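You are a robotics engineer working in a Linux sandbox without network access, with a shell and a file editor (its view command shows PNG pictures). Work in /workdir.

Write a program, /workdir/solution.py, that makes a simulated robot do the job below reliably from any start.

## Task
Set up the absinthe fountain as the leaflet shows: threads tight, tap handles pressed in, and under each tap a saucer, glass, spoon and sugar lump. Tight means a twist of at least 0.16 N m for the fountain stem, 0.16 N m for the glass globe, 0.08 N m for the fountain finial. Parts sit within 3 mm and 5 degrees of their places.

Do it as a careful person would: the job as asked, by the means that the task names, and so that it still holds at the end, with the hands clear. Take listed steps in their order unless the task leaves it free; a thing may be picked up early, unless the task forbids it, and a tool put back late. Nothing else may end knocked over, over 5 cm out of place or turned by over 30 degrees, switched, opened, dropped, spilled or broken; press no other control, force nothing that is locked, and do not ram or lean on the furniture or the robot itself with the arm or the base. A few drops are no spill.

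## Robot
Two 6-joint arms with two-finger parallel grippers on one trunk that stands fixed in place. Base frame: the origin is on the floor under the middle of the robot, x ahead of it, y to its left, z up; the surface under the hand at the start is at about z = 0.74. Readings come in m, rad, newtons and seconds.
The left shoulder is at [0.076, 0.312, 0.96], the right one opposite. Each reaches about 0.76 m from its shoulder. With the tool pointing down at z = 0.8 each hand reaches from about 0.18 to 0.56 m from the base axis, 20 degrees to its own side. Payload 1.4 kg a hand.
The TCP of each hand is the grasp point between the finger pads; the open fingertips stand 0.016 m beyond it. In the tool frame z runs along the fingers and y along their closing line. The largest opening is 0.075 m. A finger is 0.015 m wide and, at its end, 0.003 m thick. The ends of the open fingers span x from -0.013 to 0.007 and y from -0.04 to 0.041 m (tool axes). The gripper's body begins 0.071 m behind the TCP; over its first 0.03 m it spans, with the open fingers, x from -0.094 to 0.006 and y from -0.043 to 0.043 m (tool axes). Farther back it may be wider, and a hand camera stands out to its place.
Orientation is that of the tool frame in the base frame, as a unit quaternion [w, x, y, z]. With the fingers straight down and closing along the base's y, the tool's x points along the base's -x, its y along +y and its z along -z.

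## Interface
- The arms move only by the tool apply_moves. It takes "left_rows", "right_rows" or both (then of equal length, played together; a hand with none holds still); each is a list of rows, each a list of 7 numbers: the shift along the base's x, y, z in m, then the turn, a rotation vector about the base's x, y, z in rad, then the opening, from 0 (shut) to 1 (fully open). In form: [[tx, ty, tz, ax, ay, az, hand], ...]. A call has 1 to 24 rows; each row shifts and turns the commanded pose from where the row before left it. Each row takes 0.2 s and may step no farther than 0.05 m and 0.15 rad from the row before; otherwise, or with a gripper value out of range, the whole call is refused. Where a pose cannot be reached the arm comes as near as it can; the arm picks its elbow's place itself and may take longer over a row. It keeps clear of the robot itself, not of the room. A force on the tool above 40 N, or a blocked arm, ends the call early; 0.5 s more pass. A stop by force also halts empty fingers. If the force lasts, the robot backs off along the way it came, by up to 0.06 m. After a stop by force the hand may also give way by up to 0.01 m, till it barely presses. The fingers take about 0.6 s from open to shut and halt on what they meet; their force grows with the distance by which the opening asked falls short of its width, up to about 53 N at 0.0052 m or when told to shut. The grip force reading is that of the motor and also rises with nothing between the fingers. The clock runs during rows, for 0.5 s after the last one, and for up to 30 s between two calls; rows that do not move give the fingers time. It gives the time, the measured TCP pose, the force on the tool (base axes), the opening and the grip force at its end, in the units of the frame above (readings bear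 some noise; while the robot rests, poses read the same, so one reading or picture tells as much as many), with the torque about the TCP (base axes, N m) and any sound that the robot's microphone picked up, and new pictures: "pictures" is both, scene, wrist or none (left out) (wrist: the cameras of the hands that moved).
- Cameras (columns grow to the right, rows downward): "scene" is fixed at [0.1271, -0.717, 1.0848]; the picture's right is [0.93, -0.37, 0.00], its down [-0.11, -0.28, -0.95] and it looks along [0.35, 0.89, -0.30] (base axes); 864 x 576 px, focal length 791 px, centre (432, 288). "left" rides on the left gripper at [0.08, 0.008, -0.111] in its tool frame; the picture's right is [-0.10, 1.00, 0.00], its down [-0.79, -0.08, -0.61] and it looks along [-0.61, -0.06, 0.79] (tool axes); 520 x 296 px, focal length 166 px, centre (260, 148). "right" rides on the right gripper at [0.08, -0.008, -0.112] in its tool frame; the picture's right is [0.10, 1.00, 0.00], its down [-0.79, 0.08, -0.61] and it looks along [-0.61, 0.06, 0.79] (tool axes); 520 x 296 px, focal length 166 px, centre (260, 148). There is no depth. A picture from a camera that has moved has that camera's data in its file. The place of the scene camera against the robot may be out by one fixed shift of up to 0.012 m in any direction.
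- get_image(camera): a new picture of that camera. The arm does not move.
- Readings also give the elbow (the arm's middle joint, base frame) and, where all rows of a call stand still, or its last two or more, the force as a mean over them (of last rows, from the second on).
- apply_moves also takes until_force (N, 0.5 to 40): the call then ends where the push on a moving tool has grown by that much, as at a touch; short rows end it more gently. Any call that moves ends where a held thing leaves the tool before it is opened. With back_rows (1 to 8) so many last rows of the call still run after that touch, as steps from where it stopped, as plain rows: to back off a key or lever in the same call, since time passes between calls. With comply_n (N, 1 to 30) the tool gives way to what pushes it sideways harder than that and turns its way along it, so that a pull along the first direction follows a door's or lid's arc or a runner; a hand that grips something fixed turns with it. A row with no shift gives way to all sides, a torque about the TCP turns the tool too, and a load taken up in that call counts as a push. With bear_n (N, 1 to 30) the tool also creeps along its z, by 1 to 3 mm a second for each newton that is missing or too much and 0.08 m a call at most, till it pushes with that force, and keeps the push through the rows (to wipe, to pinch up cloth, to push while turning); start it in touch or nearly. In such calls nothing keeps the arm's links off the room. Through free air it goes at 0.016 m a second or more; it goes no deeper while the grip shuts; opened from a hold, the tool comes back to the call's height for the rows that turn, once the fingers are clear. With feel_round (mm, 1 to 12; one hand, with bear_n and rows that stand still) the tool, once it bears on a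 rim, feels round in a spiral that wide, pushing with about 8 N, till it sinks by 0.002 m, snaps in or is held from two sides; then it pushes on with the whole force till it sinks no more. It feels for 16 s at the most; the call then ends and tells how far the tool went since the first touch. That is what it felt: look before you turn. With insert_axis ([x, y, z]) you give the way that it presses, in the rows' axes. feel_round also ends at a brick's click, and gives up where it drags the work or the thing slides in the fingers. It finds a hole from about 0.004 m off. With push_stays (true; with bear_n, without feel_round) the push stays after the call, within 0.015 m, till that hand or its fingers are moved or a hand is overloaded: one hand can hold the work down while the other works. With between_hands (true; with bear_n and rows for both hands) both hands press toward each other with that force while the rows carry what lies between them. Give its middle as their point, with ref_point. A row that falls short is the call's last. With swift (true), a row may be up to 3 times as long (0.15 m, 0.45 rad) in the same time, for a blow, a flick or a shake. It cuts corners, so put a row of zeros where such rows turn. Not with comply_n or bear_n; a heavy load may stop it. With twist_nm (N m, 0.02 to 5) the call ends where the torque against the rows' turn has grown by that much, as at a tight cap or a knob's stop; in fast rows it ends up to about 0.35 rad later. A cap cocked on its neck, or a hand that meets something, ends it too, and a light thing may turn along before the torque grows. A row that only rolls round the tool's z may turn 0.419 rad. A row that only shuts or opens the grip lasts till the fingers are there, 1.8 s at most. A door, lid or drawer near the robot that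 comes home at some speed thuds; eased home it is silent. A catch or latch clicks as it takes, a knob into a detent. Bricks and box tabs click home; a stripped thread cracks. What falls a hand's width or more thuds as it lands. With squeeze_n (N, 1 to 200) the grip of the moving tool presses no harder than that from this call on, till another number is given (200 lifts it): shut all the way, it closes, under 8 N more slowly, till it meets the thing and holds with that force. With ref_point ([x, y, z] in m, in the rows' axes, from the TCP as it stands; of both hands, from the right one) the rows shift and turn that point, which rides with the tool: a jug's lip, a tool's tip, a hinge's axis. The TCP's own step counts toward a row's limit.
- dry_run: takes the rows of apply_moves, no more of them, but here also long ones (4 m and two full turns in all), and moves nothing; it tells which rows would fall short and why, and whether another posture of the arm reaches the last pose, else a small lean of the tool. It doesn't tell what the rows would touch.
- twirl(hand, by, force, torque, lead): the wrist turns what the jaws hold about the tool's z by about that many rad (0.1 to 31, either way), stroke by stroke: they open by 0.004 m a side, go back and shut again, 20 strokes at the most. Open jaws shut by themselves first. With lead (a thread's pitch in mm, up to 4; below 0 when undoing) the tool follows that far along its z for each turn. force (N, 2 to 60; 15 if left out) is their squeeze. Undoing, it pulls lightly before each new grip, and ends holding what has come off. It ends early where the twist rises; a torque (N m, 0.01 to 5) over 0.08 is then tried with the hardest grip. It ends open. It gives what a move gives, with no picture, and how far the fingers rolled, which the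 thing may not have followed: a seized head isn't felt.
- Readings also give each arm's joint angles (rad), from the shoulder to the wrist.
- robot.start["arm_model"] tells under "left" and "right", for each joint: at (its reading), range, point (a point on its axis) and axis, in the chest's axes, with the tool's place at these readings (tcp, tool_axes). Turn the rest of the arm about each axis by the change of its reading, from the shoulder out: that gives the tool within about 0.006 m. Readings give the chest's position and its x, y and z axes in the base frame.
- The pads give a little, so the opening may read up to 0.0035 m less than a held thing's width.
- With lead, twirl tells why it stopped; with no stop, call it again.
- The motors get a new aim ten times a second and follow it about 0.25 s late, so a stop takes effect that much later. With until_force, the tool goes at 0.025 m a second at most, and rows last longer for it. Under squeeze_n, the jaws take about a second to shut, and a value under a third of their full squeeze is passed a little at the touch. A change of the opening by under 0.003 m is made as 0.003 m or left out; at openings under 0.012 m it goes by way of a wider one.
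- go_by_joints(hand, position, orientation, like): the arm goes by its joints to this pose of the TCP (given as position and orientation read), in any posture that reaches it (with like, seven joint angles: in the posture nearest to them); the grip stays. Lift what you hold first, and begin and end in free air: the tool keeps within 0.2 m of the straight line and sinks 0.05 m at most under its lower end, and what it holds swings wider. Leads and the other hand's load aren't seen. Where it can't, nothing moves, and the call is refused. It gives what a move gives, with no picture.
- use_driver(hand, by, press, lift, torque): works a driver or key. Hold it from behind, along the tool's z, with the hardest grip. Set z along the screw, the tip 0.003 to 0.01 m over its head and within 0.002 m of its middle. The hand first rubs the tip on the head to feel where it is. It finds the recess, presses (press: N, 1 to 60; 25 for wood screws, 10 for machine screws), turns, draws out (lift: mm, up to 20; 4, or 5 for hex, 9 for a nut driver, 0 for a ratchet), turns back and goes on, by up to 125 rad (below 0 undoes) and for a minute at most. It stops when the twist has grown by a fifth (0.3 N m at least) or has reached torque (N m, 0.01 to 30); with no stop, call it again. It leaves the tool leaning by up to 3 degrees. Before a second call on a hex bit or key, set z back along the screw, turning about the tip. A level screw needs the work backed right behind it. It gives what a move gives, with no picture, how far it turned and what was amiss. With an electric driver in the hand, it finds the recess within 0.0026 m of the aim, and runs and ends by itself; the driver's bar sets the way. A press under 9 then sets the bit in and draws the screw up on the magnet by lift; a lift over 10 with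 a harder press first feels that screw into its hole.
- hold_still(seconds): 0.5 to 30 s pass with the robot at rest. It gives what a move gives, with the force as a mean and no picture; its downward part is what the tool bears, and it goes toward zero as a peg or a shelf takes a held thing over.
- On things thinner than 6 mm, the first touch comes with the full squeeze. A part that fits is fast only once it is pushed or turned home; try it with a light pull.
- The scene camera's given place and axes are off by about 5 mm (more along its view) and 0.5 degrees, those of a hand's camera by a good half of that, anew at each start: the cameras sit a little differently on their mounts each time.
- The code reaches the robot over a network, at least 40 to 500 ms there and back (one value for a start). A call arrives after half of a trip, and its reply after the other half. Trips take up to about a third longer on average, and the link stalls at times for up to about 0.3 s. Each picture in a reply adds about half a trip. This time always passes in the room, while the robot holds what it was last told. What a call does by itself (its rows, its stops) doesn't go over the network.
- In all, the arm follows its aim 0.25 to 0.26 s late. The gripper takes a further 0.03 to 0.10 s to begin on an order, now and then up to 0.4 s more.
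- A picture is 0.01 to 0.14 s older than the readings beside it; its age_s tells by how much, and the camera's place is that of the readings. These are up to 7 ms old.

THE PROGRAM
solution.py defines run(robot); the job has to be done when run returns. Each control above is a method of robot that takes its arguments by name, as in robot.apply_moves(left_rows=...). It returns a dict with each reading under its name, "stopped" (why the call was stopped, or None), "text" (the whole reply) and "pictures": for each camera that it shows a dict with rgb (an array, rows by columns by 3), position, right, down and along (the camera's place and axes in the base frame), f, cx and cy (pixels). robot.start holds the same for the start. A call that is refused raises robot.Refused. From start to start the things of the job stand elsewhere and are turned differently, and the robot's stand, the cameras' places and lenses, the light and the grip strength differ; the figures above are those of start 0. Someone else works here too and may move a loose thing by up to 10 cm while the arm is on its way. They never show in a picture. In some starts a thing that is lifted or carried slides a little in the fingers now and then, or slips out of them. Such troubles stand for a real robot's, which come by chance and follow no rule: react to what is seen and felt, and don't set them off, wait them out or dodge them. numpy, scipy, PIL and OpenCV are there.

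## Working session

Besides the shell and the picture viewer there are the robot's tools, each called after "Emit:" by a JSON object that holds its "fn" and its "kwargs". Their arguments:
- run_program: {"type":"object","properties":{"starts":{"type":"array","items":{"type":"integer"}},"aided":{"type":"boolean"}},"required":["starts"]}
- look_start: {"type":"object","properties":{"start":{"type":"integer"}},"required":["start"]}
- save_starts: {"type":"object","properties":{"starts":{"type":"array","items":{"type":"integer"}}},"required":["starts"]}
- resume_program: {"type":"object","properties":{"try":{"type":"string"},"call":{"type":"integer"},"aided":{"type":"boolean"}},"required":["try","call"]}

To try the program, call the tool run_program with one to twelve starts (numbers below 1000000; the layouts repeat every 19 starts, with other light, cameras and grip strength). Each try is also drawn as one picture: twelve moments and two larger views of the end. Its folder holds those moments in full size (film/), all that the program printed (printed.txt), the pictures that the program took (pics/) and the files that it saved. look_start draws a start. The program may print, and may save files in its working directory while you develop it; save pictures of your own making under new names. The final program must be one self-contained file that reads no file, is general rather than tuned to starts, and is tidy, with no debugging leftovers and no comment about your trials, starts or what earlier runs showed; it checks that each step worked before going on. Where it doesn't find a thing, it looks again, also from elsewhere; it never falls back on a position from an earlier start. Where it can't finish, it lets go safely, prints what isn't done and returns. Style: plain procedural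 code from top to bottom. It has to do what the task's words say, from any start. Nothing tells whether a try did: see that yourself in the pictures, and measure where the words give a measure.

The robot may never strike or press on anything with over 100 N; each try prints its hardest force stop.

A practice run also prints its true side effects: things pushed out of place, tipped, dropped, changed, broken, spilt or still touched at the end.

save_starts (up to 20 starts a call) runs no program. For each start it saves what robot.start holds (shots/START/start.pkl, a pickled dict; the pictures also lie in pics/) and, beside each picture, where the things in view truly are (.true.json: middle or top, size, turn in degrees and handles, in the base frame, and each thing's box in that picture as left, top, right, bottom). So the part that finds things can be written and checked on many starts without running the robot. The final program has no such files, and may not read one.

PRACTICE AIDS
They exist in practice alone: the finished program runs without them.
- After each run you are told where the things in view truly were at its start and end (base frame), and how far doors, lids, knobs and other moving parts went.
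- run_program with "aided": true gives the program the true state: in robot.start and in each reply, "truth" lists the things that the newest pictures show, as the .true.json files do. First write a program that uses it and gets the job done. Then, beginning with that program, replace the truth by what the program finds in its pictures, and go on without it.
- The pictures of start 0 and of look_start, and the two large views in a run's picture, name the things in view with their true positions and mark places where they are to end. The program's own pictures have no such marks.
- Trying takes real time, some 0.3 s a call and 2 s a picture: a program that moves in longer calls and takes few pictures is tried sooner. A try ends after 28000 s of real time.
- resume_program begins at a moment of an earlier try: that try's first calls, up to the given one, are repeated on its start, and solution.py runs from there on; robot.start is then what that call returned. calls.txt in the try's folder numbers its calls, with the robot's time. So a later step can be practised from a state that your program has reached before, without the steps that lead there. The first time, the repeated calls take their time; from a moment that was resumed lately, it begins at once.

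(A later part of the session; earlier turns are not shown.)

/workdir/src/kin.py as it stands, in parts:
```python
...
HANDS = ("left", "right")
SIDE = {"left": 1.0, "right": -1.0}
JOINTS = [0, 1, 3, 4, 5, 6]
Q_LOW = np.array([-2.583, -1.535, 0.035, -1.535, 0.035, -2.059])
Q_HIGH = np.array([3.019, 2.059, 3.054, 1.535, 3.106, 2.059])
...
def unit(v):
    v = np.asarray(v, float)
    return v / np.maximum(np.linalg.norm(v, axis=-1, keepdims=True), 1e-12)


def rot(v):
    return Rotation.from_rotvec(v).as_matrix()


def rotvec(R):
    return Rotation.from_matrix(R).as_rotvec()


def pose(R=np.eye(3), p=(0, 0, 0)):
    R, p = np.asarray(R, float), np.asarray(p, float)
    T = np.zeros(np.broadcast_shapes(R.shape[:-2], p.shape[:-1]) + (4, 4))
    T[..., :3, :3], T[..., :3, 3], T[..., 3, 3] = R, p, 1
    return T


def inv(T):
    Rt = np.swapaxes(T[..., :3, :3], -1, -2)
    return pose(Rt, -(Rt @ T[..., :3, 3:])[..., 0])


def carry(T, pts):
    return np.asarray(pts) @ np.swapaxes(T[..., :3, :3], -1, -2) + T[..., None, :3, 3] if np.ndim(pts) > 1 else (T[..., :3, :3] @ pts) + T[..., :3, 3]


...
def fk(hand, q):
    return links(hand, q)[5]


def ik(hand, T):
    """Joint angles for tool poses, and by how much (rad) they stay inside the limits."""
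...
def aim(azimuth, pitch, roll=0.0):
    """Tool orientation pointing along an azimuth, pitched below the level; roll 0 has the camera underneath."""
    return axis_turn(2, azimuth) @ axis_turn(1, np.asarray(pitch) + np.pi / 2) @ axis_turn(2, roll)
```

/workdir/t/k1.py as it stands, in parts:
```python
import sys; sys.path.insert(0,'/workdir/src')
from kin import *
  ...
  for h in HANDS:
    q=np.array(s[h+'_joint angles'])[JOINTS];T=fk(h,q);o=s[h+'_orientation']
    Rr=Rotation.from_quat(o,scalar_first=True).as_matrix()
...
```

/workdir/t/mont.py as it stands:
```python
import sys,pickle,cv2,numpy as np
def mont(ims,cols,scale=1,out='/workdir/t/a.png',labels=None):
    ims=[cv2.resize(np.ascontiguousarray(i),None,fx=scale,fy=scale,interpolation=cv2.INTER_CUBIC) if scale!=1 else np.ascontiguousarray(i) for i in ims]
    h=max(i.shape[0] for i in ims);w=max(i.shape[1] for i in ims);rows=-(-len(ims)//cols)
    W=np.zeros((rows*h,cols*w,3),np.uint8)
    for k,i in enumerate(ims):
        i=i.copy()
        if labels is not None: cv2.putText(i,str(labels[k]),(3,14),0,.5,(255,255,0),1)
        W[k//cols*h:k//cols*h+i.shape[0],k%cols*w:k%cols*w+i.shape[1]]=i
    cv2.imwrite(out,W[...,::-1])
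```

View /workdir/t/a.png

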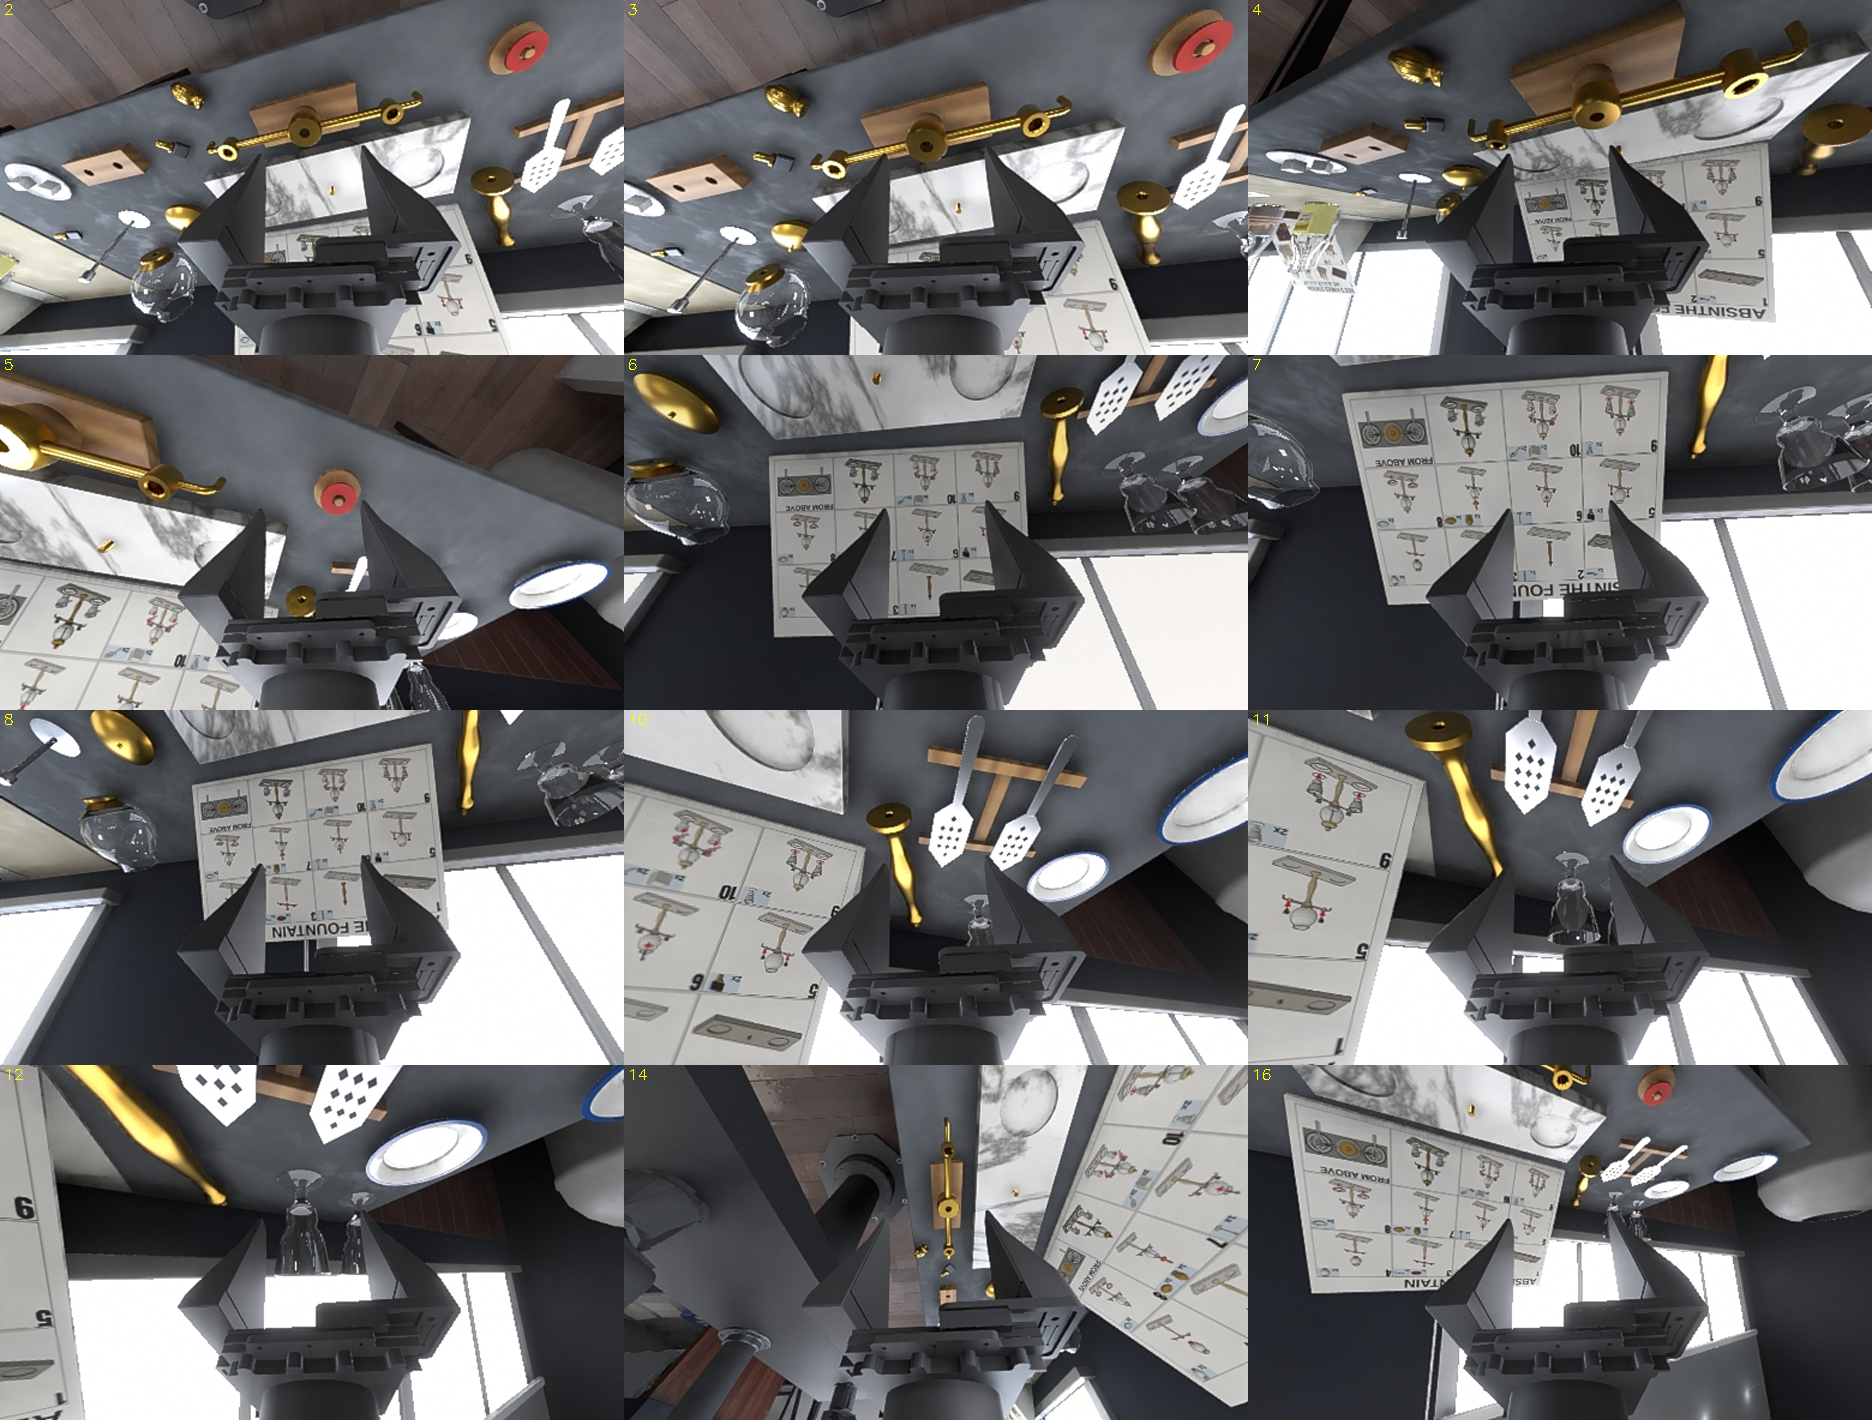

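View /workdir/t/b.png

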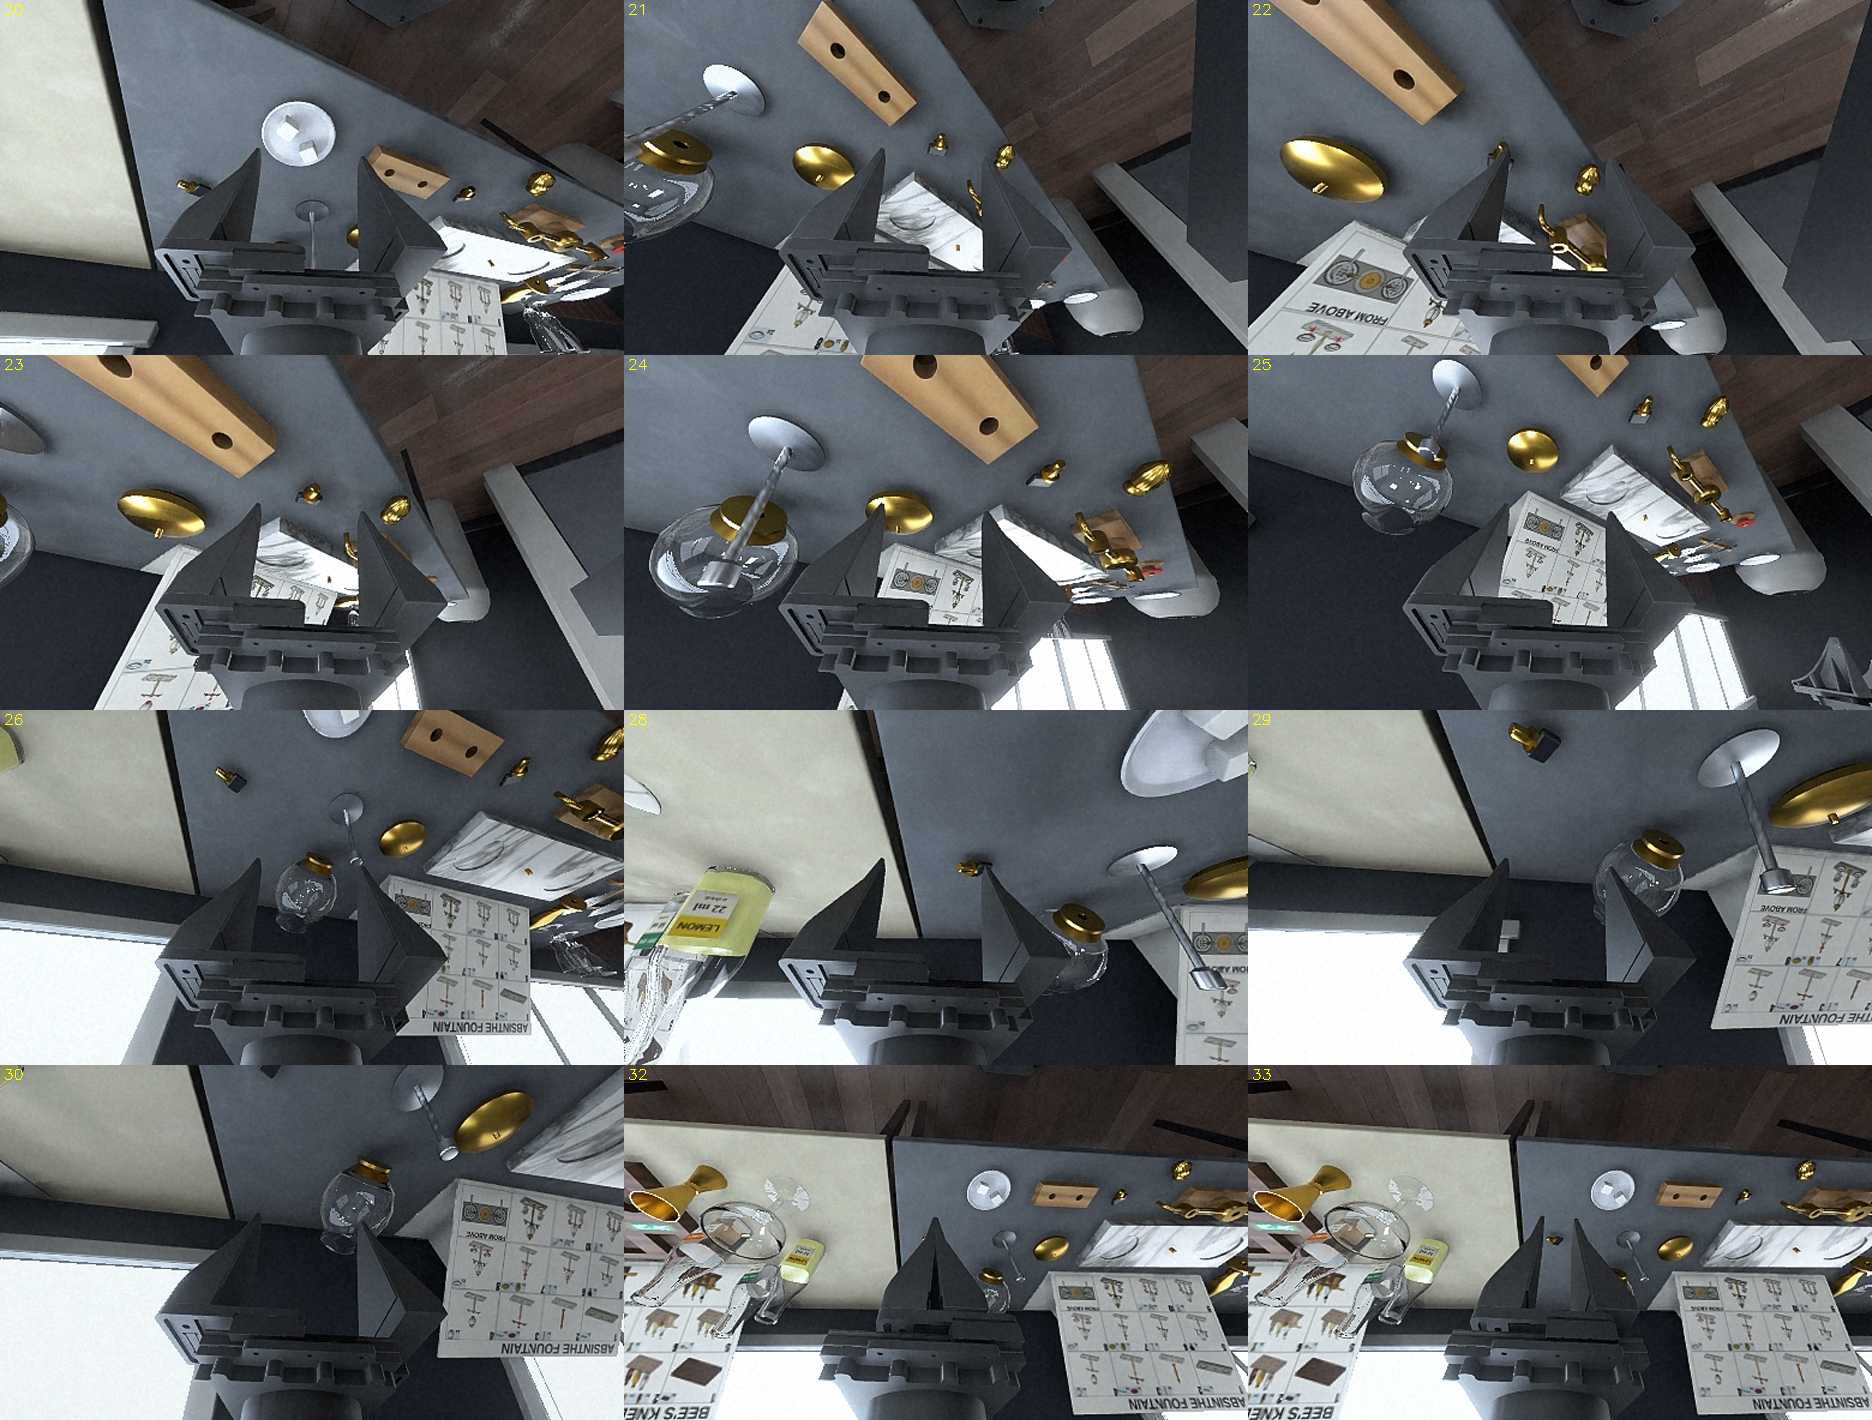

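```bash
cd /workdir
cat > t/ex2.py <<'E'
import os,time,pickle
LOG=[]
def tp(r,h): return pose(Rotation.from_quat(r[h+'_orientation'],scalar_first=True).as_matrix(),r[h+'_position'])
def run(robot):
    np.set_printoptions(precision=4,suppress=True,linewidth=200)
    cmd={h:tp(robot.start,h) for h in HANDS}
    LOG.append(robot.start)
    def go(h,T,pic='wrist',g=1.0):
        q0,_=ik(h,cmd[h]);q1,m=ik(h,T)
        n=1
        while True:
            Ts=fk(h,q0+np.linspace(0,1,n+1)[:,None]*(q1-q0))
            d=np.diff(Ts[:,:3,3],axis=0);a=rotvec(Ts[1:,:3,:3]@np.swapaxes(Ts[:-1,:3,:3],1,2))
            if np.linalg.norm(d,axis=1).max()<.04 and np.linalg.norm(a,axis=1).max()<.14: break
            n+=1
        rows=np.c_[d,a,np.full(n,g)].tolist()+[[0]*6+[g]]*2
        for i in range(0,len(rows),24):
            r=robot.apply_moves(**{h+'_rows':rows[i:i+24]},pictures=pic if i+24>=len(rows) else 'none')
            if r['stopped']: print(len(LOG),r['stopped'])
        cmd[h]=T;r['cmd']=dict(cmd);r['hand']=h;r['from']=q0;LOG.append(r)
        return r
    pl=[t for t in robot.start['truth'] if 'plinth' in t['name']][0]['centre']
    rng=np.random.default_rng(1)
    D=np.radians
    park={h:pose(aim(SIDE[h]*.9,D(80)),(.25,SIDE[h]*.55,1.0)) for h in HANDS}
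    go('right',park['right'],'none')
    for h in HANDS:
        p=robot.start['pictures'][h];C=inv(tp(robot.start,h))@pose(np.array([p['right'],p['down'],p['along']]).T,p['position'])
        n=0;qprev=ik(h,cmd[h])[0]
        while n<50:
            q=np.clip(qprev+rng.normal(size=6)*[.4,.4,.5,.6,.5,.9],Q_LOW+.1,Q_HIGH-.1)
            Ts=fk(h,qprev+np.linspace(0,1,8)[:,None]*(q-qprev));T=Ts[-1];W=T@C
            pts=carry(Ts,np.array([[0,0,0],[.09,0,-.11],[-.09,0,-.08],[-.05,0,-.2]]))
            if pts[...,2].min()<.885 or (pts[...,0]-pl[0]-.06-(pts[...,2]-.8)*.4).max()>0 or pts[...,0].min()<.15 or abs(q[4]-1.57)>1.2: continue
            if (pts[...,0]>pl[0]+.05).any() and pts[...,2].min()<1.03: continue
            if (pts[...,1]*SIDE[h]).min()<-.2: continue
            c=carry(inv(W),np.array([pl[0]+.12,pl[1],.83]))
            if c[2]<.1 or abs(c[0]/c[2])>1.0 or not -.7<c[1]/c[2]<.2: continue
            go(h,T);n+=1;qprev=q
            if n%10==0:
                for s in (1,-1):
                    go(h,fk(h,q+s*.05),'none');go(h,T)
        go(h,park[h],'both')
    pickle.dump([r for r in LOG if r['pictures']],open('log.pkl','wb'))
E
cat src/kin.py t/ex2.py > solution.py
```

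```text
(no output)
```

Emit:
{"fn": "run_program", "kwargs": {"starts": [6,3,7], "aided": true}}

```text
start 6: the program ran to its end; ended at 358 s after 144 calls; force stops 0; side effects: none; picture: runs/004_start6/film.png
truly, at the start (base frame, m): marble plinth middle [0.428, 0.261, 0.756], turned -89.0 degrees; tap bar middle [0.32, 0.272, 0.777], turned -88.0 degrees; rubber washer middle [0.312, 0.476, 0.757], turned -101.0 degrees; ice guard middle [0.485, -0.05, 0.796], turned 23.0 degrees; fountain lid middle [0.489, -0.145, 0.758], turned -9.0 degrees; bistro saucer middle [0.302, 0.702, 0.75], turned 97.0 degrees; absinthe glass middle [0.59, 0.603, 0.802], turned 105.0 degrees; absinthe spoon middle [0.447, 0.585, 0.753], turned 178.0 degrees; sugar lump middle [0.323, -0.24, 0.752], turned -80.0 degrees; bistro saucer middle [0.49, 0.738, 0.75], turned -104.0 degrees; absinthe glass middle [0.643, 0.713, 0.802], turned 162.0 degrees; absinthe spoon middle [0.444, 0.505, 0.753], turned 178.0 degrees; sugar lump middle [0.338, -0.27, 0.752], turned -50.0 degrees; fountain stem middle [0.633, 0.492, 0.86], turned -97.0 degrees; glass globe middle [0.607, -0.061, 0.81], turned -87.0 degrees; fountain finial middle [0.556, -0.268, 0.751], turned 1.0 degrees
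truly, at the end (base frame, m): marble plinth middle [0.428, 0.261, 0.756], turned -89.0 degrees; tap bar middle [0.32, 0.272, 0.777], turned -88.0 degrees; rubber washer middle [0.312, 0.476, 0.757], turned -101.0 degrees; ice guard middle [0.485, -0.05, 0.796], turned 23.0 degrees; fountain lid middle [0.489, -0.145, 0.758], turned -9.0 degrees; bistro saucer middle [0.302, 0.702, 0.75], turned 97.0 degrees; absinthe glass middle [0.59, 0.603, 0.802], turned 105.0 degrees; absinthe spoon middle [0.447, 0.585, 0.753], turned 178.0 degrees; sugar lump middle [0.323, -0.24, 0.752], turned -80.0 degrees; bistro saucer middle [0.49, 0.738, 0.75], turned -104.0 degrees; absinthe glass middle [0.643, 0.713, 0.802], turned 162.0 degrees; absinthe spoon middle [0.444, 0.505, 0.753], turned 178.0 degrees; sugar lump middle [0.338, -0.27, 0.752], turned -50.0 degrees; fountain stem middle [0.633, 0.492, 0.86], turned -97.0 degrees; glass globe middle [0.607, -0.061, 0.81], turned -87.0 degrees; fountain finial middle [0.556, -0.268, 0.751], turned 1.0 degrees

start 3: the program ran to its end; ended at 345 s after 143 calls; force stops 0; side effects: none; picture: runs/004_start3/film.png
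truly, at the start (base frame, m): marble plinth middle [0.444, 0.275, 0.756], turned -93.0 degrees; tap bar middle [0.307, 0.257, 0.777], turned -102.0 degrees; rubber washer middle [0.306, 0.457, 0.757], turned -79.0 degrees; ice guard middle [0.455, -0.071, 0.796], turned 166.0 degrees; fountain lid middle [0.538, -0.276, 0.758], turned -125.0 degrees; bistro saucer middle [0.341, 0.729, 0.75], turned 118.0 degrees; absinthe glass middle [0.629, 0.566, 0.802], turned 93.0 degrees; absinthe spoon middle [0.494, 0.593, 0.753], turned 169.0 degrees; sugar lump middle [0.374, -0.245, 0.752], turned -130.0 degrees; bistro saucer middle [0.49, 0.728, 0.75], turned -174.0 degrees; absinthe glass middle [0.608, 0.681, 0.802], turned 0.0 degrees; absinthe spoon middle [0.479, 0.514, 0.753], turned 169.0 degrees; sugar lump middle [0.359, -0.276, 0.752], turned -100.0 degrees; fountain stem middle [0.685, 0.487, 0.86], turned -84.0 degrees; glass globe middle [0.624, -0.062, 0.81], turned -96.0 degrees; fountain finial middle [0.304, 0.069, 0.751], turned 120.0 degrees
truly, at the end (base frame, m): marble plinth middle [0.444, 0.275, 0.756], turned -93.0 degrees; tap bar middle [0.307, 0.257, 0.777], turned -102.0 degrees; rubber washer middle [0.306, 0.457, 0.757], turned -79.0 degrees; ice guard middle [0.455, -0.071, 0.796], turned 166.0 degrees; fountain lid middle [0.538, -0.276, 0.758], turned -125.0 degrees; bistro saucer middle [0.341, 0.729, 0.75], turned 118.0 degrees; absinthe glass middle [0.629, 0.566, 0.802], turned 93.0 degrees; absinthe spoon middle [0.494, 0.593, 0.753], turned 169.0 degrees; sugar lump middle [0.374, -0.245, 0.752], turned -130.0 degrees; bistro saucer middle [0.49, 0.728, 0.75], turned -174.0 degrees; absinthe glass middle [0.608, 0.681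, 0.802], turned 0.0 degrees; absinthe spoon middle [0.479, 0.514, 0.753], turned 169.0 degrees; sugar lump middle [0.359, -0.276, 0.752], turned -100.0 degrees; fountain stem middle [0.685, 0.487, 0.86], turned -84.0 degrees; glass globe middle [0.624, -0.062, 0.81], turned -96.0 degrees; fountain finial middle [0.304, 0.069, 0.751], turned 120.0 degrees

start 7: the program ran to its end; ended at 298 s after 144 calls; force stops 0; side effects: none; picture: runs/004_start7/film.png
truly, at the start (base frame, m): marble plinth middle [0.377, 0.149, 0.756], turned -89.0 degrees; tap bar middle [0.269, 0.203, 0.777], turned -88.0 degrees; rubber washer middle [0.281, 0.442, 0.757], turned -88.0 degrees; ice guard middle [0.379, -0.206, 0.796], turned 140.0 degrees; fountain lid middle [0.403, -0.087, 0.758], turned -84.0 degrees; bistro saucer middle [0.298, 0.659, 0.75], turned 92.0 degrees; absinthe glass middle [0.596, 0.569, 0.802], turned -106.0 degrees; absinthe spoon middle [0.411, 0.517, 0.753], turned 179.0 degrees; sugar lump middle [0.272, -0.257, 0.752], turned -116.0 degrees; bistro saucer middle [0.444, 0.69, 0.75], turned -81.0 degrees; absinthe glass middle [0.584, 0.676, 0.802], turned -91.0 degrees; absinthe spoon middle [0.409, 0.437, 0.753], turned 179.0 degrees; sugar lump middle [0.266, -0.29, 0.752], turned -86.0 degrees; fountain stem middle [0.619, 0.447, 0.86], turned -122.0 degrees; glass globe middle [0.525, -0.212, 0.797], turned 170.0 degrees; fountain finial middle [0.627, -0.338, 0.751], turned -2.0 degrees
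truly, at the end (base frame, m): marble plinth middle [0.377, 0.149, 0.756], turned -89.0 degrees; tap bar middle [0.269, 0.203, 0.777], turned -88.0 degrees; rubber washer middle [0.281, 0.442, 0.757], turned -88.0 degrees; fountain lid middle [0.403, -0.087, 0.758], turned -84.0 degrees; bistro saucer middle [0.298, 0.659, 0.75], turned 92.0 degrees; absinthe glass middle [0.596, 0.569, 0.802], turned -106.0 degrees; absinthe spoon middle [0.411, 0.517, 0.753], turned 179.0 degrees; bistro saucer middle [0.444, 0.69, 0.75], turned -81.0 degrees; absinthe glass middle [0.584, 0.676, 0.802], turned -91.0 degrees; absinthe spoon middle [0.409, 0.437, 0.753], turned 179.0 degrees; sugar lump middle [0.266, -0.29, 0.752], turned -86.0 degrees; fountain stem middle [0.619, 0.447, 0.86], turned -122.0 degrees; glass globe middle [0.525, -0.212, 0.797], turned 170.0 degrees; fountain finial middle [0.627, -0.338, 0.751], turned -2.0 degrees; tap handle middle [0.324, -0.355, 0.748], turned 74.0 degrees; service coupe middle [0.306, -0.6, 0.799], turned -82.0 degrees
```

```bash
cd /workdir; ls -la --time-style=full-iso runs/*/log.pkl runs/*/solution.py
```

```text
-rw-r--r-- 1 agent agent 19317372 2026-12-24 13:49:27.962324687 +0000 runs/003_start0/log.pkl
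-rw-r--r-- 1 agent agent     6506 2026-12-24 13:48:40.933340882 +0000 runs/003_start0/solution.py
-rw-r--r-- 1 agent agent 62351303 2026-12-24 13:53:38.246313447 +0000 runs/004_start3/log.pkl
-rw-r--r-- 1 agent agent     6223 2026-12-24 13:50:56.998320688 +0000 runs/004_start3/solution.py
-rw-r--r-- 1 agent agent 62351614 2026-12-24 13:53:41.686313292 +0000 runs/004_start6/log.pkl
-rw-r--r-- 1 agent agent     6223 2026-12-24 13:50:56.222382725 +0000 runs/004_start6/solution.py
-rw-r--r-- 1 agent agent 62351613 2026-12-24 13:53:24.170314079 +0000 runs/004_start7/log.pkl
-rw-r--r-- 1 agent agent     6223 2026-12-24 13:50:57.407132642 +0000 runs/004_start7/solution.py
```

```bash
cd /workdir; df -h . | tail -1; cat > t/sfm.py <<'E'
import sys; sys.path.insert(0,'/workdir/src'); sys.path.insert(0,'/workdir/t')
from kin import *
import pickle,cv2,time
from scipy import sparse
from scipy.sparse.linalg import spsolve
from mont import mont
np.set_printoptions(precision=3,suppress=True,linewidth=200)
def tp(r,h): return pose(Rotation.from_quat(r[h+'_orientation'],scalar_first=True).as_matrix(),r[h+'_position'])
def cp(p):
    U,_,V=np.linalg.svd(np.array([p['right'],p['down'],p['along']]).T)
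    return pose(U@V,p['position'])
def load(run):
    L=pickle.load(open(f'/workdir/runs/{run}/log.pkl','rb'));V=[]
    for r in L:
        for h in HANDS:
            if h in r['pictures'] and r.get('hand',h)==h:
                p=r['pictures'][h]
                V.append(dict(h=h,rgb=p['rgb'],C=cp(p),T=tp(r,h),q=np.array(r[h+'_joint angles'])[JOINTS],frm=r.get('from'),cmd=r.get('cmd',{}).get(h),truth=r.get('truth')))
    return L,V
F=165.6;PP=np.array([260,148.])-.5
def proj(C,X):
    P=np.einsum('...ji,...j->...i',C[...,:3,:3],X-C[...,:3,3]);return P[...,:2]/P[...,2:]*F+PP,P
def skew(v):
    S=np.zeros(v.shape+(3,));S[...,0,1]=-v[...,2];S[...,0,2]=v[...,1];S[...,1,0]=v[...,2];S[...,1,2]=-v[...,0];S[...,2,0]=-v[...,1];S[...,2,1]=v[...,0];return S
def triang(Cs,ci,pi,uv,w=None):
    d=unit(np.einsum('nij,nj->ni',Cs[ci,:3,:3],np.c_[(uv-PP)/F,np.ones(len(uv))]))
    M=np.eye(3)-d[:,:,None]*d[:,None]
    if w is not None: M=M*w[:,None,None]
    A=np.zeros((pi.max()+1,3,3));b=np.zeros((pi.max()+1,3))
    np.add.at(A,pi,M);np.add.at(b,pi,np.einsum('nij,nj->ni',M,Cs[ci,:3,3]))
    return np.linalg.solve(A+1e-9*np.eye(3),b[...,None])[...,0],np.linalg.eigvalsh(A)[:,0]
def ba(Cs,C0,X,ci,pi,uv,scales):
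    Cs=Cs.copy();X=X.copy();n=len(Cs)
    for sc in scales:
        p,P=proj(Cs[ci],X[pi]);r=p-uv;e=np.linalg.norm(r,axis=1)
        w=1/(1+(e/sc)**2)*(P[:,2]>.03)/.3
        z=np.maximum(P[:,2],.03);Jp=np.zeros((len(r),2,3));Jp[:,0,0]=Jp[:,1,1]=F/z;Jp[:,:,2]=-F*P[:,:2]/z[:,None]**2
        JX=Jp@np.swapaxes(Cs[ci,:3,:3],1,2);Jc=np.concatenate([JX@skew(X[pi]-Cs[ci,:3,3]),-JX],2)
        J=np.concatenate([Jc,JX],2)*w[:,None,None];cols=np.c_[ci[:,None]*6+np.arange(6),6*n+pi[:,None]*3+np.arange(3)]
        J=sparse.csr_matrix((J.ravel(),(np.repeat(np.arange(2*len(r)),9),np.repeat(cols,2,0).ravel())),shape=(2*len(r),6*n+3*len(X)))
        pw=np.r_[np.tile([1/.05]*3+[1/.01]*3,n)**2,np.full(3*len(X),100.)]
        d0=np.r_[np.c_[rotvec(Cs[:,:3,:3]@np.swapaxes(C0[:,:3,:3],1,2)),Cs[:,:3,3]-C0[:,:3,3]].ravel(),np.zeros(3*len(X))]
        H=(J.T@J+sparse.diags(pw)).tocsr();g=-J.T@(r*w[:,None]).ravel()-pw*d0
        m=6*n;B=np.zeros((len(X),3,3));np.add.at(B,pi,np.swapaxes(JX,1,2)@JX*(w*w)[:,None,None]);B+=100*np.eye(3)
        Bi=sparse.bsr_matrix((np.linalg.inv(B),np.arange(len(X)),np.arange(len(X)+1)));W=H[:m,m:];WB=W@Bi
        S=(H[:m,:m]-WB@W.T).toarray();dc=np.linalg.solve(S,g[:m]-WB@g[m:]);dx=Bi@(g[m:]-W.T@dc)
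        dc=dc.reshape(n,6);Cs[:,:3,:3]=rot(dc[:,:3])@Cs[:,:3,:3];Cs[:,:3,3]+=dc[:,3:];X+=dx.reshape(-1,3)
    p,P=proj(Cs[ci],X[pi]);e=np.linalg.norm(p-uv,axis=1)
    return Cs,X,e,np.linalg.inv(S)
if __name__=='__main__':
  for run in sys.argv[1:]:
    L,V=load(run);t=time.time()
    mask=np.full((592,1040),255,np.uint8)
    for poly in ([(205,112),(228,112),(228,195),(292,195),(292,112),(315,112),(395,195),(395,235),(345,296),(175,296),(125,235),(125,195)],):
        cv2.fillPoly(mask,[np.array(poly)*2],0)
    sift=cv2.SIFT_create(1200,contrastThreshold=.015,enable_precise_upscale=True)
    for v in V:
        g=cv2.cvtColor(v['rgb'],cv2.COLOR_RGB2GRAY);g=(255*(g/255.)**.7).astype(np.uint8)
        k,d=sift.detectAndCompute(g,mask[::2,::2].copy());v['uv']=np.array([a.pt for a in k]);d=np.sqrt(d/d.sum(1,keepdims=True));v['d']=d
    off=np.cumsum([0]+[len(v['uv']) for v in V]);print(off[-1]/len(V))
    K=np.array([[F,0,PP[0]],[0,F,PP[1]],[0,0,1]]);E=[]
    C0=np.array([v['C'] for v in V])
    for i,a in enumerate(V):
        for j,b in enumerate(V[:i]):
            S=a['d']@b['d'].T;m=S.argmax(1);s=np.partition(S,-2,1)[:,-2:]
            ok=((1-s[:,1])<.6*(1-s[:,0]))&(S.argmax(0)[m]==np.arange(len(m)));ia=np.nonzero(ok)[0];ib=m[ia]
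            da=unit(np.c_[(a['uv'][ia]-PP)/F,np.ones(len(ia))])@a['C'][:3,:3].T;db=unit(np.c_[(b['uv'][ib]-PP)/F,np.ones(len(ia))])@b['C'][:3,:3].T
            t_=unit(a['C'][:3,3]-b['C'][:3,3]);ok=np.abs(np.cross(da,db)@t_)<.13;ia,ib=ia[ok],ib[ok]
            if len(ia)<15: continue
            Em,inl=cv2.findEssentialMat(a['uv'][ia],b['uv'][ib],K,cv2.RANSAC,.999,.8)
            if inl is None or inl.sum()<14: continue
            inl=inl.ravel()>0;E.append(np.c_[ia[inl]+off[i],ib[inl]+off[j]])
    E=np.concatenate(E);n,lab=sparse.csgraph.connected_components(sparse.coo_matrix((np.ones(len(E)),E.T),shape=(off[-1],)*2),directed=False)
    ci=np.repeat(np.arange(len(V)),np.diff(off));uv=np.concatenate([v['uv'] for v in V])
    cnt=np.bincount(lab);ok=cnt[lab]>=3;ci,uv,pi=ci[ok],uv[ok],np.unique(lab[ok],return_inverse=True)[1]
    Cs=C0
    for it in range(2):
        X,ev=triang(Cs,ci,pi,uv);ok=(ev[pi]>.01)&(proj(Cs[ci],X[pi])[1][:,2]>.03)
        c2,u2,p2=ci[ok],uv[ok],np.unique(pi[ok],return_inverse=True)[1];X=triang(Cs,c2,p2,u2)[0]
        Cs,X,e,cov=ba(Cs,C0,X,c2,p2,u2,[20,20,10,10,5,5,3,3,2,2,1,1,1,1,.7,.7,.7] if it==0 else [3,2,1,1,.7,.7,.7,.7])
        print(run,len(X),len(e),np.median(e),(e<1).mean(),time.time()-t)
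    good=np.bincount(c2[e<1],minlength=len(V));print(good)
    pickle.dump(dict(Cs=Cs,X=X,ci=c2,pi=p2,uv=u2,e=e,good=good,cov=cov),open(f'/workdir/runs/{run}/sfm.pkl','wb'))
E
python3 t/sfm.py 004_start6 004_start3 004_start7
```

```text
/dev/vda        252G  1.8G   80G   3% /
694.5
004_start6 2424 39897 1.669299768734871 0.44614883324560745 49.34447002410889
004_start6 2389 39759 2.1803690764176 0.425740084006137 51.108081340789795
[ 48 104  88  63  27  77 111 119 100  64  83  73  81  79 135 119 138 177 192 193 105 163 188 215 212 201 172 154 174 137 142 142 144 137 217 180 169 172 123 160 132 122 134 159 162 145 201 207 238
 234 224 201 191 134 178 178  51 143 109 213 228 222  61  29  59  91  77 194 155 143 160  73 195 198 187 181 113  98 130  47 156  86  76  91 170 156 160 116  95 153 147 141 139 152  64 189 172 152
 180 149 189 140  93 136  80 109 155  86  59  56  61 182 184 210 200 112 129  87 134 115  90 102  99   0]
588.1774193548387
004_start3 2163 30499 0.7900679636521081 0.5376569723597495 37.620601415634155
004_start3 2162 30480 0.9314382942286294 0.5106299212598425 38.93055009841919
[ 96  76 122 112  83 177 101  85 145 184 157 178 152 176 118 111 186 129 186 241 228 182  98 254 238 217 217 173 269 254 283 238 264 145 147 192 198 193 195 223 188 216  95 159 196 183 135 147 143
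 162 140 131 178 126 140 175 164 145 161 176 193 178  94  27  30  17   0  51  31  44  81  52  75  87  79  44  88  19   0  60  57  56  47  65 142 159 130 148  53  54  65 113 100  96 117  90 110 105
 103 130 150 113 108  71  40  45 100  98 105  99 116 111 108 116 110  78  70  99  36  34 125 131 128   0]
524.766129032258
004_start7 2050 29245 0.7232688295813842 0.5482988545050436 35.09600329399109
004_start7 2047 29228 0.8306147149037535 0.5241549199397838 36.47370147705078
[149 111 148 108 139 200 122  46 149  85  60 175 172 160 127 219 157 194 212 202 226 208 228 253 265 253 194 230 238 225 212 235 161 128 190 190 182 199 162 146 149 151 187 124 215 174 159 191 183
 198 203 199 112 170 124 107 138 181 200 199 184 186  13  82  26  50  28  11  25  50  46  53  64  69  69  83  76  66  84  87  93  70  70  79  56  56  50  62  99  98  91  94  59  79  94  89  83  80
 106  89  65  76  90 114  69  55  81  98 104 104 104 106  90  22  56  86  66  91 100  89  93  95  93   0]
```

```bash
cd /workdir; cat > t/an1.py <<'E'
from sfm import *
for run in sys.argv[1:]:
    L,V=load(run);S=pickle.load(open(f'/workdir/runs/{run}/sfm.pkl','rb'))
    e=S['e'];print(run,np.median(e[e<1.5]))
    for h in HANDS:
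        I=[i for i,v in enumerate(V) if v['h']==h and S['good'][i]>50]
        M=inv(V[I[0]]['T'])@V[I[0]]['C']
        Tt=S['Cs'][I]@inv(M);Tr=np.array([V[i]['T'] for i in I]);q=np.array([V[i]['q'] for i in I])
        dp=(Tt[:,:3,3]-Tr[:,:3,3])*1000;dr=np.degrees(rotvec(Tt[:,:3,:3]@np.swapaxes(Tr[:,:3,:3],1,2)))
        print(h,'dp',dp.mean(0),dp.std(0),'dr',dr.mean(0),dr.std(0))
        dq=np.degrees(ik(h,Tt)[0]-ik(h,Tr)[0]);print('  dq',dq.mean(0),dq.std(0))
        if run==sys.argv[1] and h=='left':
            for k,i in enumerate(I[:38]): print(i,q[k].round(2),dq[k].round(2),np.sign(q[k]-V[i]['frm']).astype(int) if V[i]['frm'] is not None else '')
E
cd t; python3 an1.py 004_start3 004_start6 004_start7
```

```text
004_start3 0.3005961697511711
left dp [ 1.763 -1.083  0.162] [3.082 2.522 2.083] dr [-0.57   0.757  0.745] [0.725 0.644 0.391]
  dq [ 0.47   0.847 -1.584  0.92   0.434  1.629] [0.762 1.615 3.04  1.654 0.725 0.665]
0 [-0.5   0.09  1.61  1.43  1.58 -0.5 ] [ 0.21 -0.05 -0.25  0.31  0.33  1.43] 
2 [-0.54 -0.09  2.    1.44  0.77 -1.57] [ 0.42 -0.11  0.08 -0.27  0.51  1.52] [-1 -1  1  1 -1 -1]
3 [-0.19  0.17  1.68  1.44  0.98 -1.15] [ 0.21 -0.2   0.09  0.08  0.86  1.37] [ 1  1 -1  1  1  1]
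4 [-0.69  0.4   1.28  1.14  0.82 -0.67] [ 0.76  0.62 -1.15  0.93  0.49  1.87] [-1  1 -1 -1 -1  1]
5 [-0.49  0.26  1.14  1.39  0.95 -1.71] [ 0.52  0.83 -1.35  1.09  0.8   1.7 ] [ 1 -1 -1  1  1 -1]
6 [-0.72  0.2   1.13  1.43  0.94 -1.56] [ 0.8   0.67 -1.41  0.94  0.88  2.02] [-1 -1 -1  1 -1  1]
7 [-0.53  0.26  0.66  1.43  1.37 -1.96] [-3.64 -4.64  9.7  -4.94 -4.01  0.16] [ 1  1 -1 -1  1 -1]
8 [-0.7   0.17  0.5   1.43  1.23 -1.29] [ 0.56  3.67 -6.82  3.79  0.21  1.47] [-1 -1 -1 -1 -1  1]
9 [-0.53  0.14  0.43  1.29  0.88 -1.96] [  1.29   5.68 -10.35   5.49   1.27   1.69] [ 1 -1 -1 -1 -1 -1]
10 [-0.78  0.26  0.48  1.26  0.54 -1.96] [ 0.63  1.67 -3.08  1.56  0.36  2.06] [-1  1  1 -1 -1  1]
11 [-0.43  0.27  0.41  1.29  0.97 -1.96] [  0.54   5.32 -10.     5.43   0.43   1.69] [ 1 -1  1 -1  1  1]
12 [-0.43  0.26  0.45  1.28  0.96 -1.96] [  0.66   6.38 -12.04   6.51   0.32   1.61] [-1 -1  1 -1 -1 -1]
13 [-0.43  0.3   0.35  1.32  0.96 -1.96] [ 0.79  3.06 -5.54  3.16  0.83  1.59] [ 1  1 -1  1  1  1]
14 [-0.55  0.5   0.33  1.33  1.06 -1.96] [ 0.84  2.31 -4.18  2.47  0.7   1.83] [-1  1 -1  1  1 -1]
15 [-0.11  0.65  0.32  1.16  1.33 -1.96] [ 0.33  2.91 -5.66  3.61  0.28  1.46] [ 1  1 -1 -1  1 -1]
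16 [ 0.01  0.24  0.45  1.46  1.94 -1.07] [-0.23  3.31 -6.17  3.38 -0.39  1.17] [ 1 -1  1  1  1  1]
17 [ 0.3   0.39  1.36  1.44  1.79 -1.67] [-0.26 -0.09  0.07  0.37  0.78  1.25] [ 1  1  1  1 -1 -1]
18 [ 0.13 -0.2   1.76  1.43  1.52 -0.9 ] [-0.05 -0.06  0.1   0.39  0.64  0.95] [-1 -1  1 -1 -1  1]
19 [-0.22  0.06  1.3   1.43  0.98  0.44] [ 0.83  0.23 -0.53  0.62  0.84  1.82] [-1  1 -1 -1 -1  1]
20 [-0.65  0.47  1.51  1.44  0.82  0.95] [ 1.09  0.44 -1.6   0.72  0.59  2.27] [-1  1  1  1 -1  1]
21 [-0.58 -0.1   1.58  1.43  0.54  0.56] [ 1.06  0.14 -0.94  0.18  0.79  2.77] [ 1 -1  1 -1 -1 -1]
22 [-0.23  0.03  1.63  0.8   0.8   1.96] [ 1.3   0.35 -1.44  1.2   1.56  2.31] [ 1  1  1 -1  1  1]
23 [-0.74  0.02  1.4   0.98  0.78  1.78] [ 1.25  0.59 -1.36  0.49  1.05  2.55] [-1 -1 -1  1 -1 -1]
24 [-0.74  0.01  1.4   0.98  0.78  1.77] [ 1.34  0.49 -1.29  0.51  1.08  2.66] [-1 -1 -1 -1 -1 -1]
25 [-0.74  0.    1.4   0.98  0.78  1.78] [ 0.87  0.85 -1.42  0.6   0.63  2.22] [1 1 1 1 1 1]
26 [-0.99 -0.14  1.9   0.84  0.63  1.94] [ 1.37  0.67 -1.18 -0.07  0.68  2.92] [-1 -1  1 -1 -1  1]
27 [-0.64  0.35  1.7   0.99  0.65  1.96] [ 0.88  0.36 -1.43  0.72  0.76  2.58] [ 1  1 -1  1  1  1]
28 [-0.88  0.17  2.28  1.    0.6   0.69] [ 1.49 -0.19 -1.31  0.35  0.41  2.85] [-1 -1  1  1 -1 -1]
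29 [-0.59 -0.06  2.1   1.01  0.96  0.49] [ 0.7   0.19 -0.75  0.44  0.55  2.09] [ 1 -1 -1  1  1 -1]
30 [-0.48 -0.06  1.75  1.43  1.02  0.93] [ 0.74  0.42 -0.95  0.48  0.6   2.07] [ 1 -1 -1  1  1  1]
31 [-0.55 -0.46  2.08  1.43  1.24  0.63] [ 1.04  0.51 -0.67  0.09  0.63  2.09] [-1 -1  1 -1  1 -1]
32 [-0.61 -0.13  1.78  1.43  1.27  0.61] [ 1.    0.12 -0.35  0.09  0.48  2.12] [-1  1 -1 -1  1 -1]
33 [-0.39 -0.18  2.    1.43  1.04  1.93] [ 0.66  0.79 -1.34  0.38  0.81  2.09] [ 1 -1  1 -1 -1  1]
34 [-0.46  0.12  1.23  1.44  0.81  1.95] [ 1.17  0.94 -1.96  0.93  1.06  2.46] [-1  1 -1  1 -1  1]
35 [-0.14 -0.1   1.03  1.43  0.96  1.22] [ 0.95  2.16 -3.27  1.9   1.08  1.94] [ 1 -1 -1 -1  1 -1]
36 [-0.13 -0.11  1.06  1.41  0.96  1.22] [ 0.99  0.64 -1.02  0.76  0.86  1.78] [-1 -1 -1 -1 -1 -1]
37 [-0.14 -0.1   1.04  1.43  0.95  1.21] [ 0.72  0.8  -1.3   1.02  0.83  1.71] [1 1 1 1 1 1]
38 [-0.21  0.    1.23  1.43  0.74  0.54] [ 1.    0.75 -1.27  0.92  0.88  1.87] [-1  1  1 -1 -1 -1]
right dp [-4.975  2.524 -0.255] [2.297 1.736 1.876] dr [-0.204 -1.219  2.05 ] [1.182 1.406 0.691]
  dq [ 0.102 -1.75   2.381 -1.106 -1.095 -2.335] [0.605 1.117 1.675 1.107 0.564 0.685]
004_start6 0.2965147166444781
left dp [-4.617  0.301  4.133] [3.004 2.882 3.842] dr [ 1.479 -0.111 -0.723] [1.183 0.685 0.487]
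  dq [ 0.851 -0.17  -0.578  1.91   1.443 -0.208] [0.73  0.608 0.983 0.715 0.99  0.699]
right dp [ 5.6   -0.399 -8.899] [7.48  4.112 6.351] dr [-2.703  1.789 -0.336] [1.266 0.642 0.252]
  dq [-0.259  1.385 -1.874  3.724  0.497 -0.855] [1.116 0.788 1.25  1.445 1.165 1.188]
004_start7 0.2694112010674487
left dp [-2.61  -2.412 -0.06 ] [4.462 4.883 6.159] dr [-0.674 -2.403 -0.549] [1.166 0.826 0.24 ]
  dq [ 0.777 -3.179  5.266 -4.658  0.665 -0.067] [1.04  2.487 4.857 2.676 0.646 1.081]
right dp [2.533 3.928 1.18 ] [1.769 1.709 1.723] dr [ 1.203  2.575 -1.134] [0.863 0.666 0.99 ]
  dq [ 0.701  0.486 -0.791  0.098 -0.488  3.784] [0.559 1.648 2.755 1.855 0.704 0.948]
```

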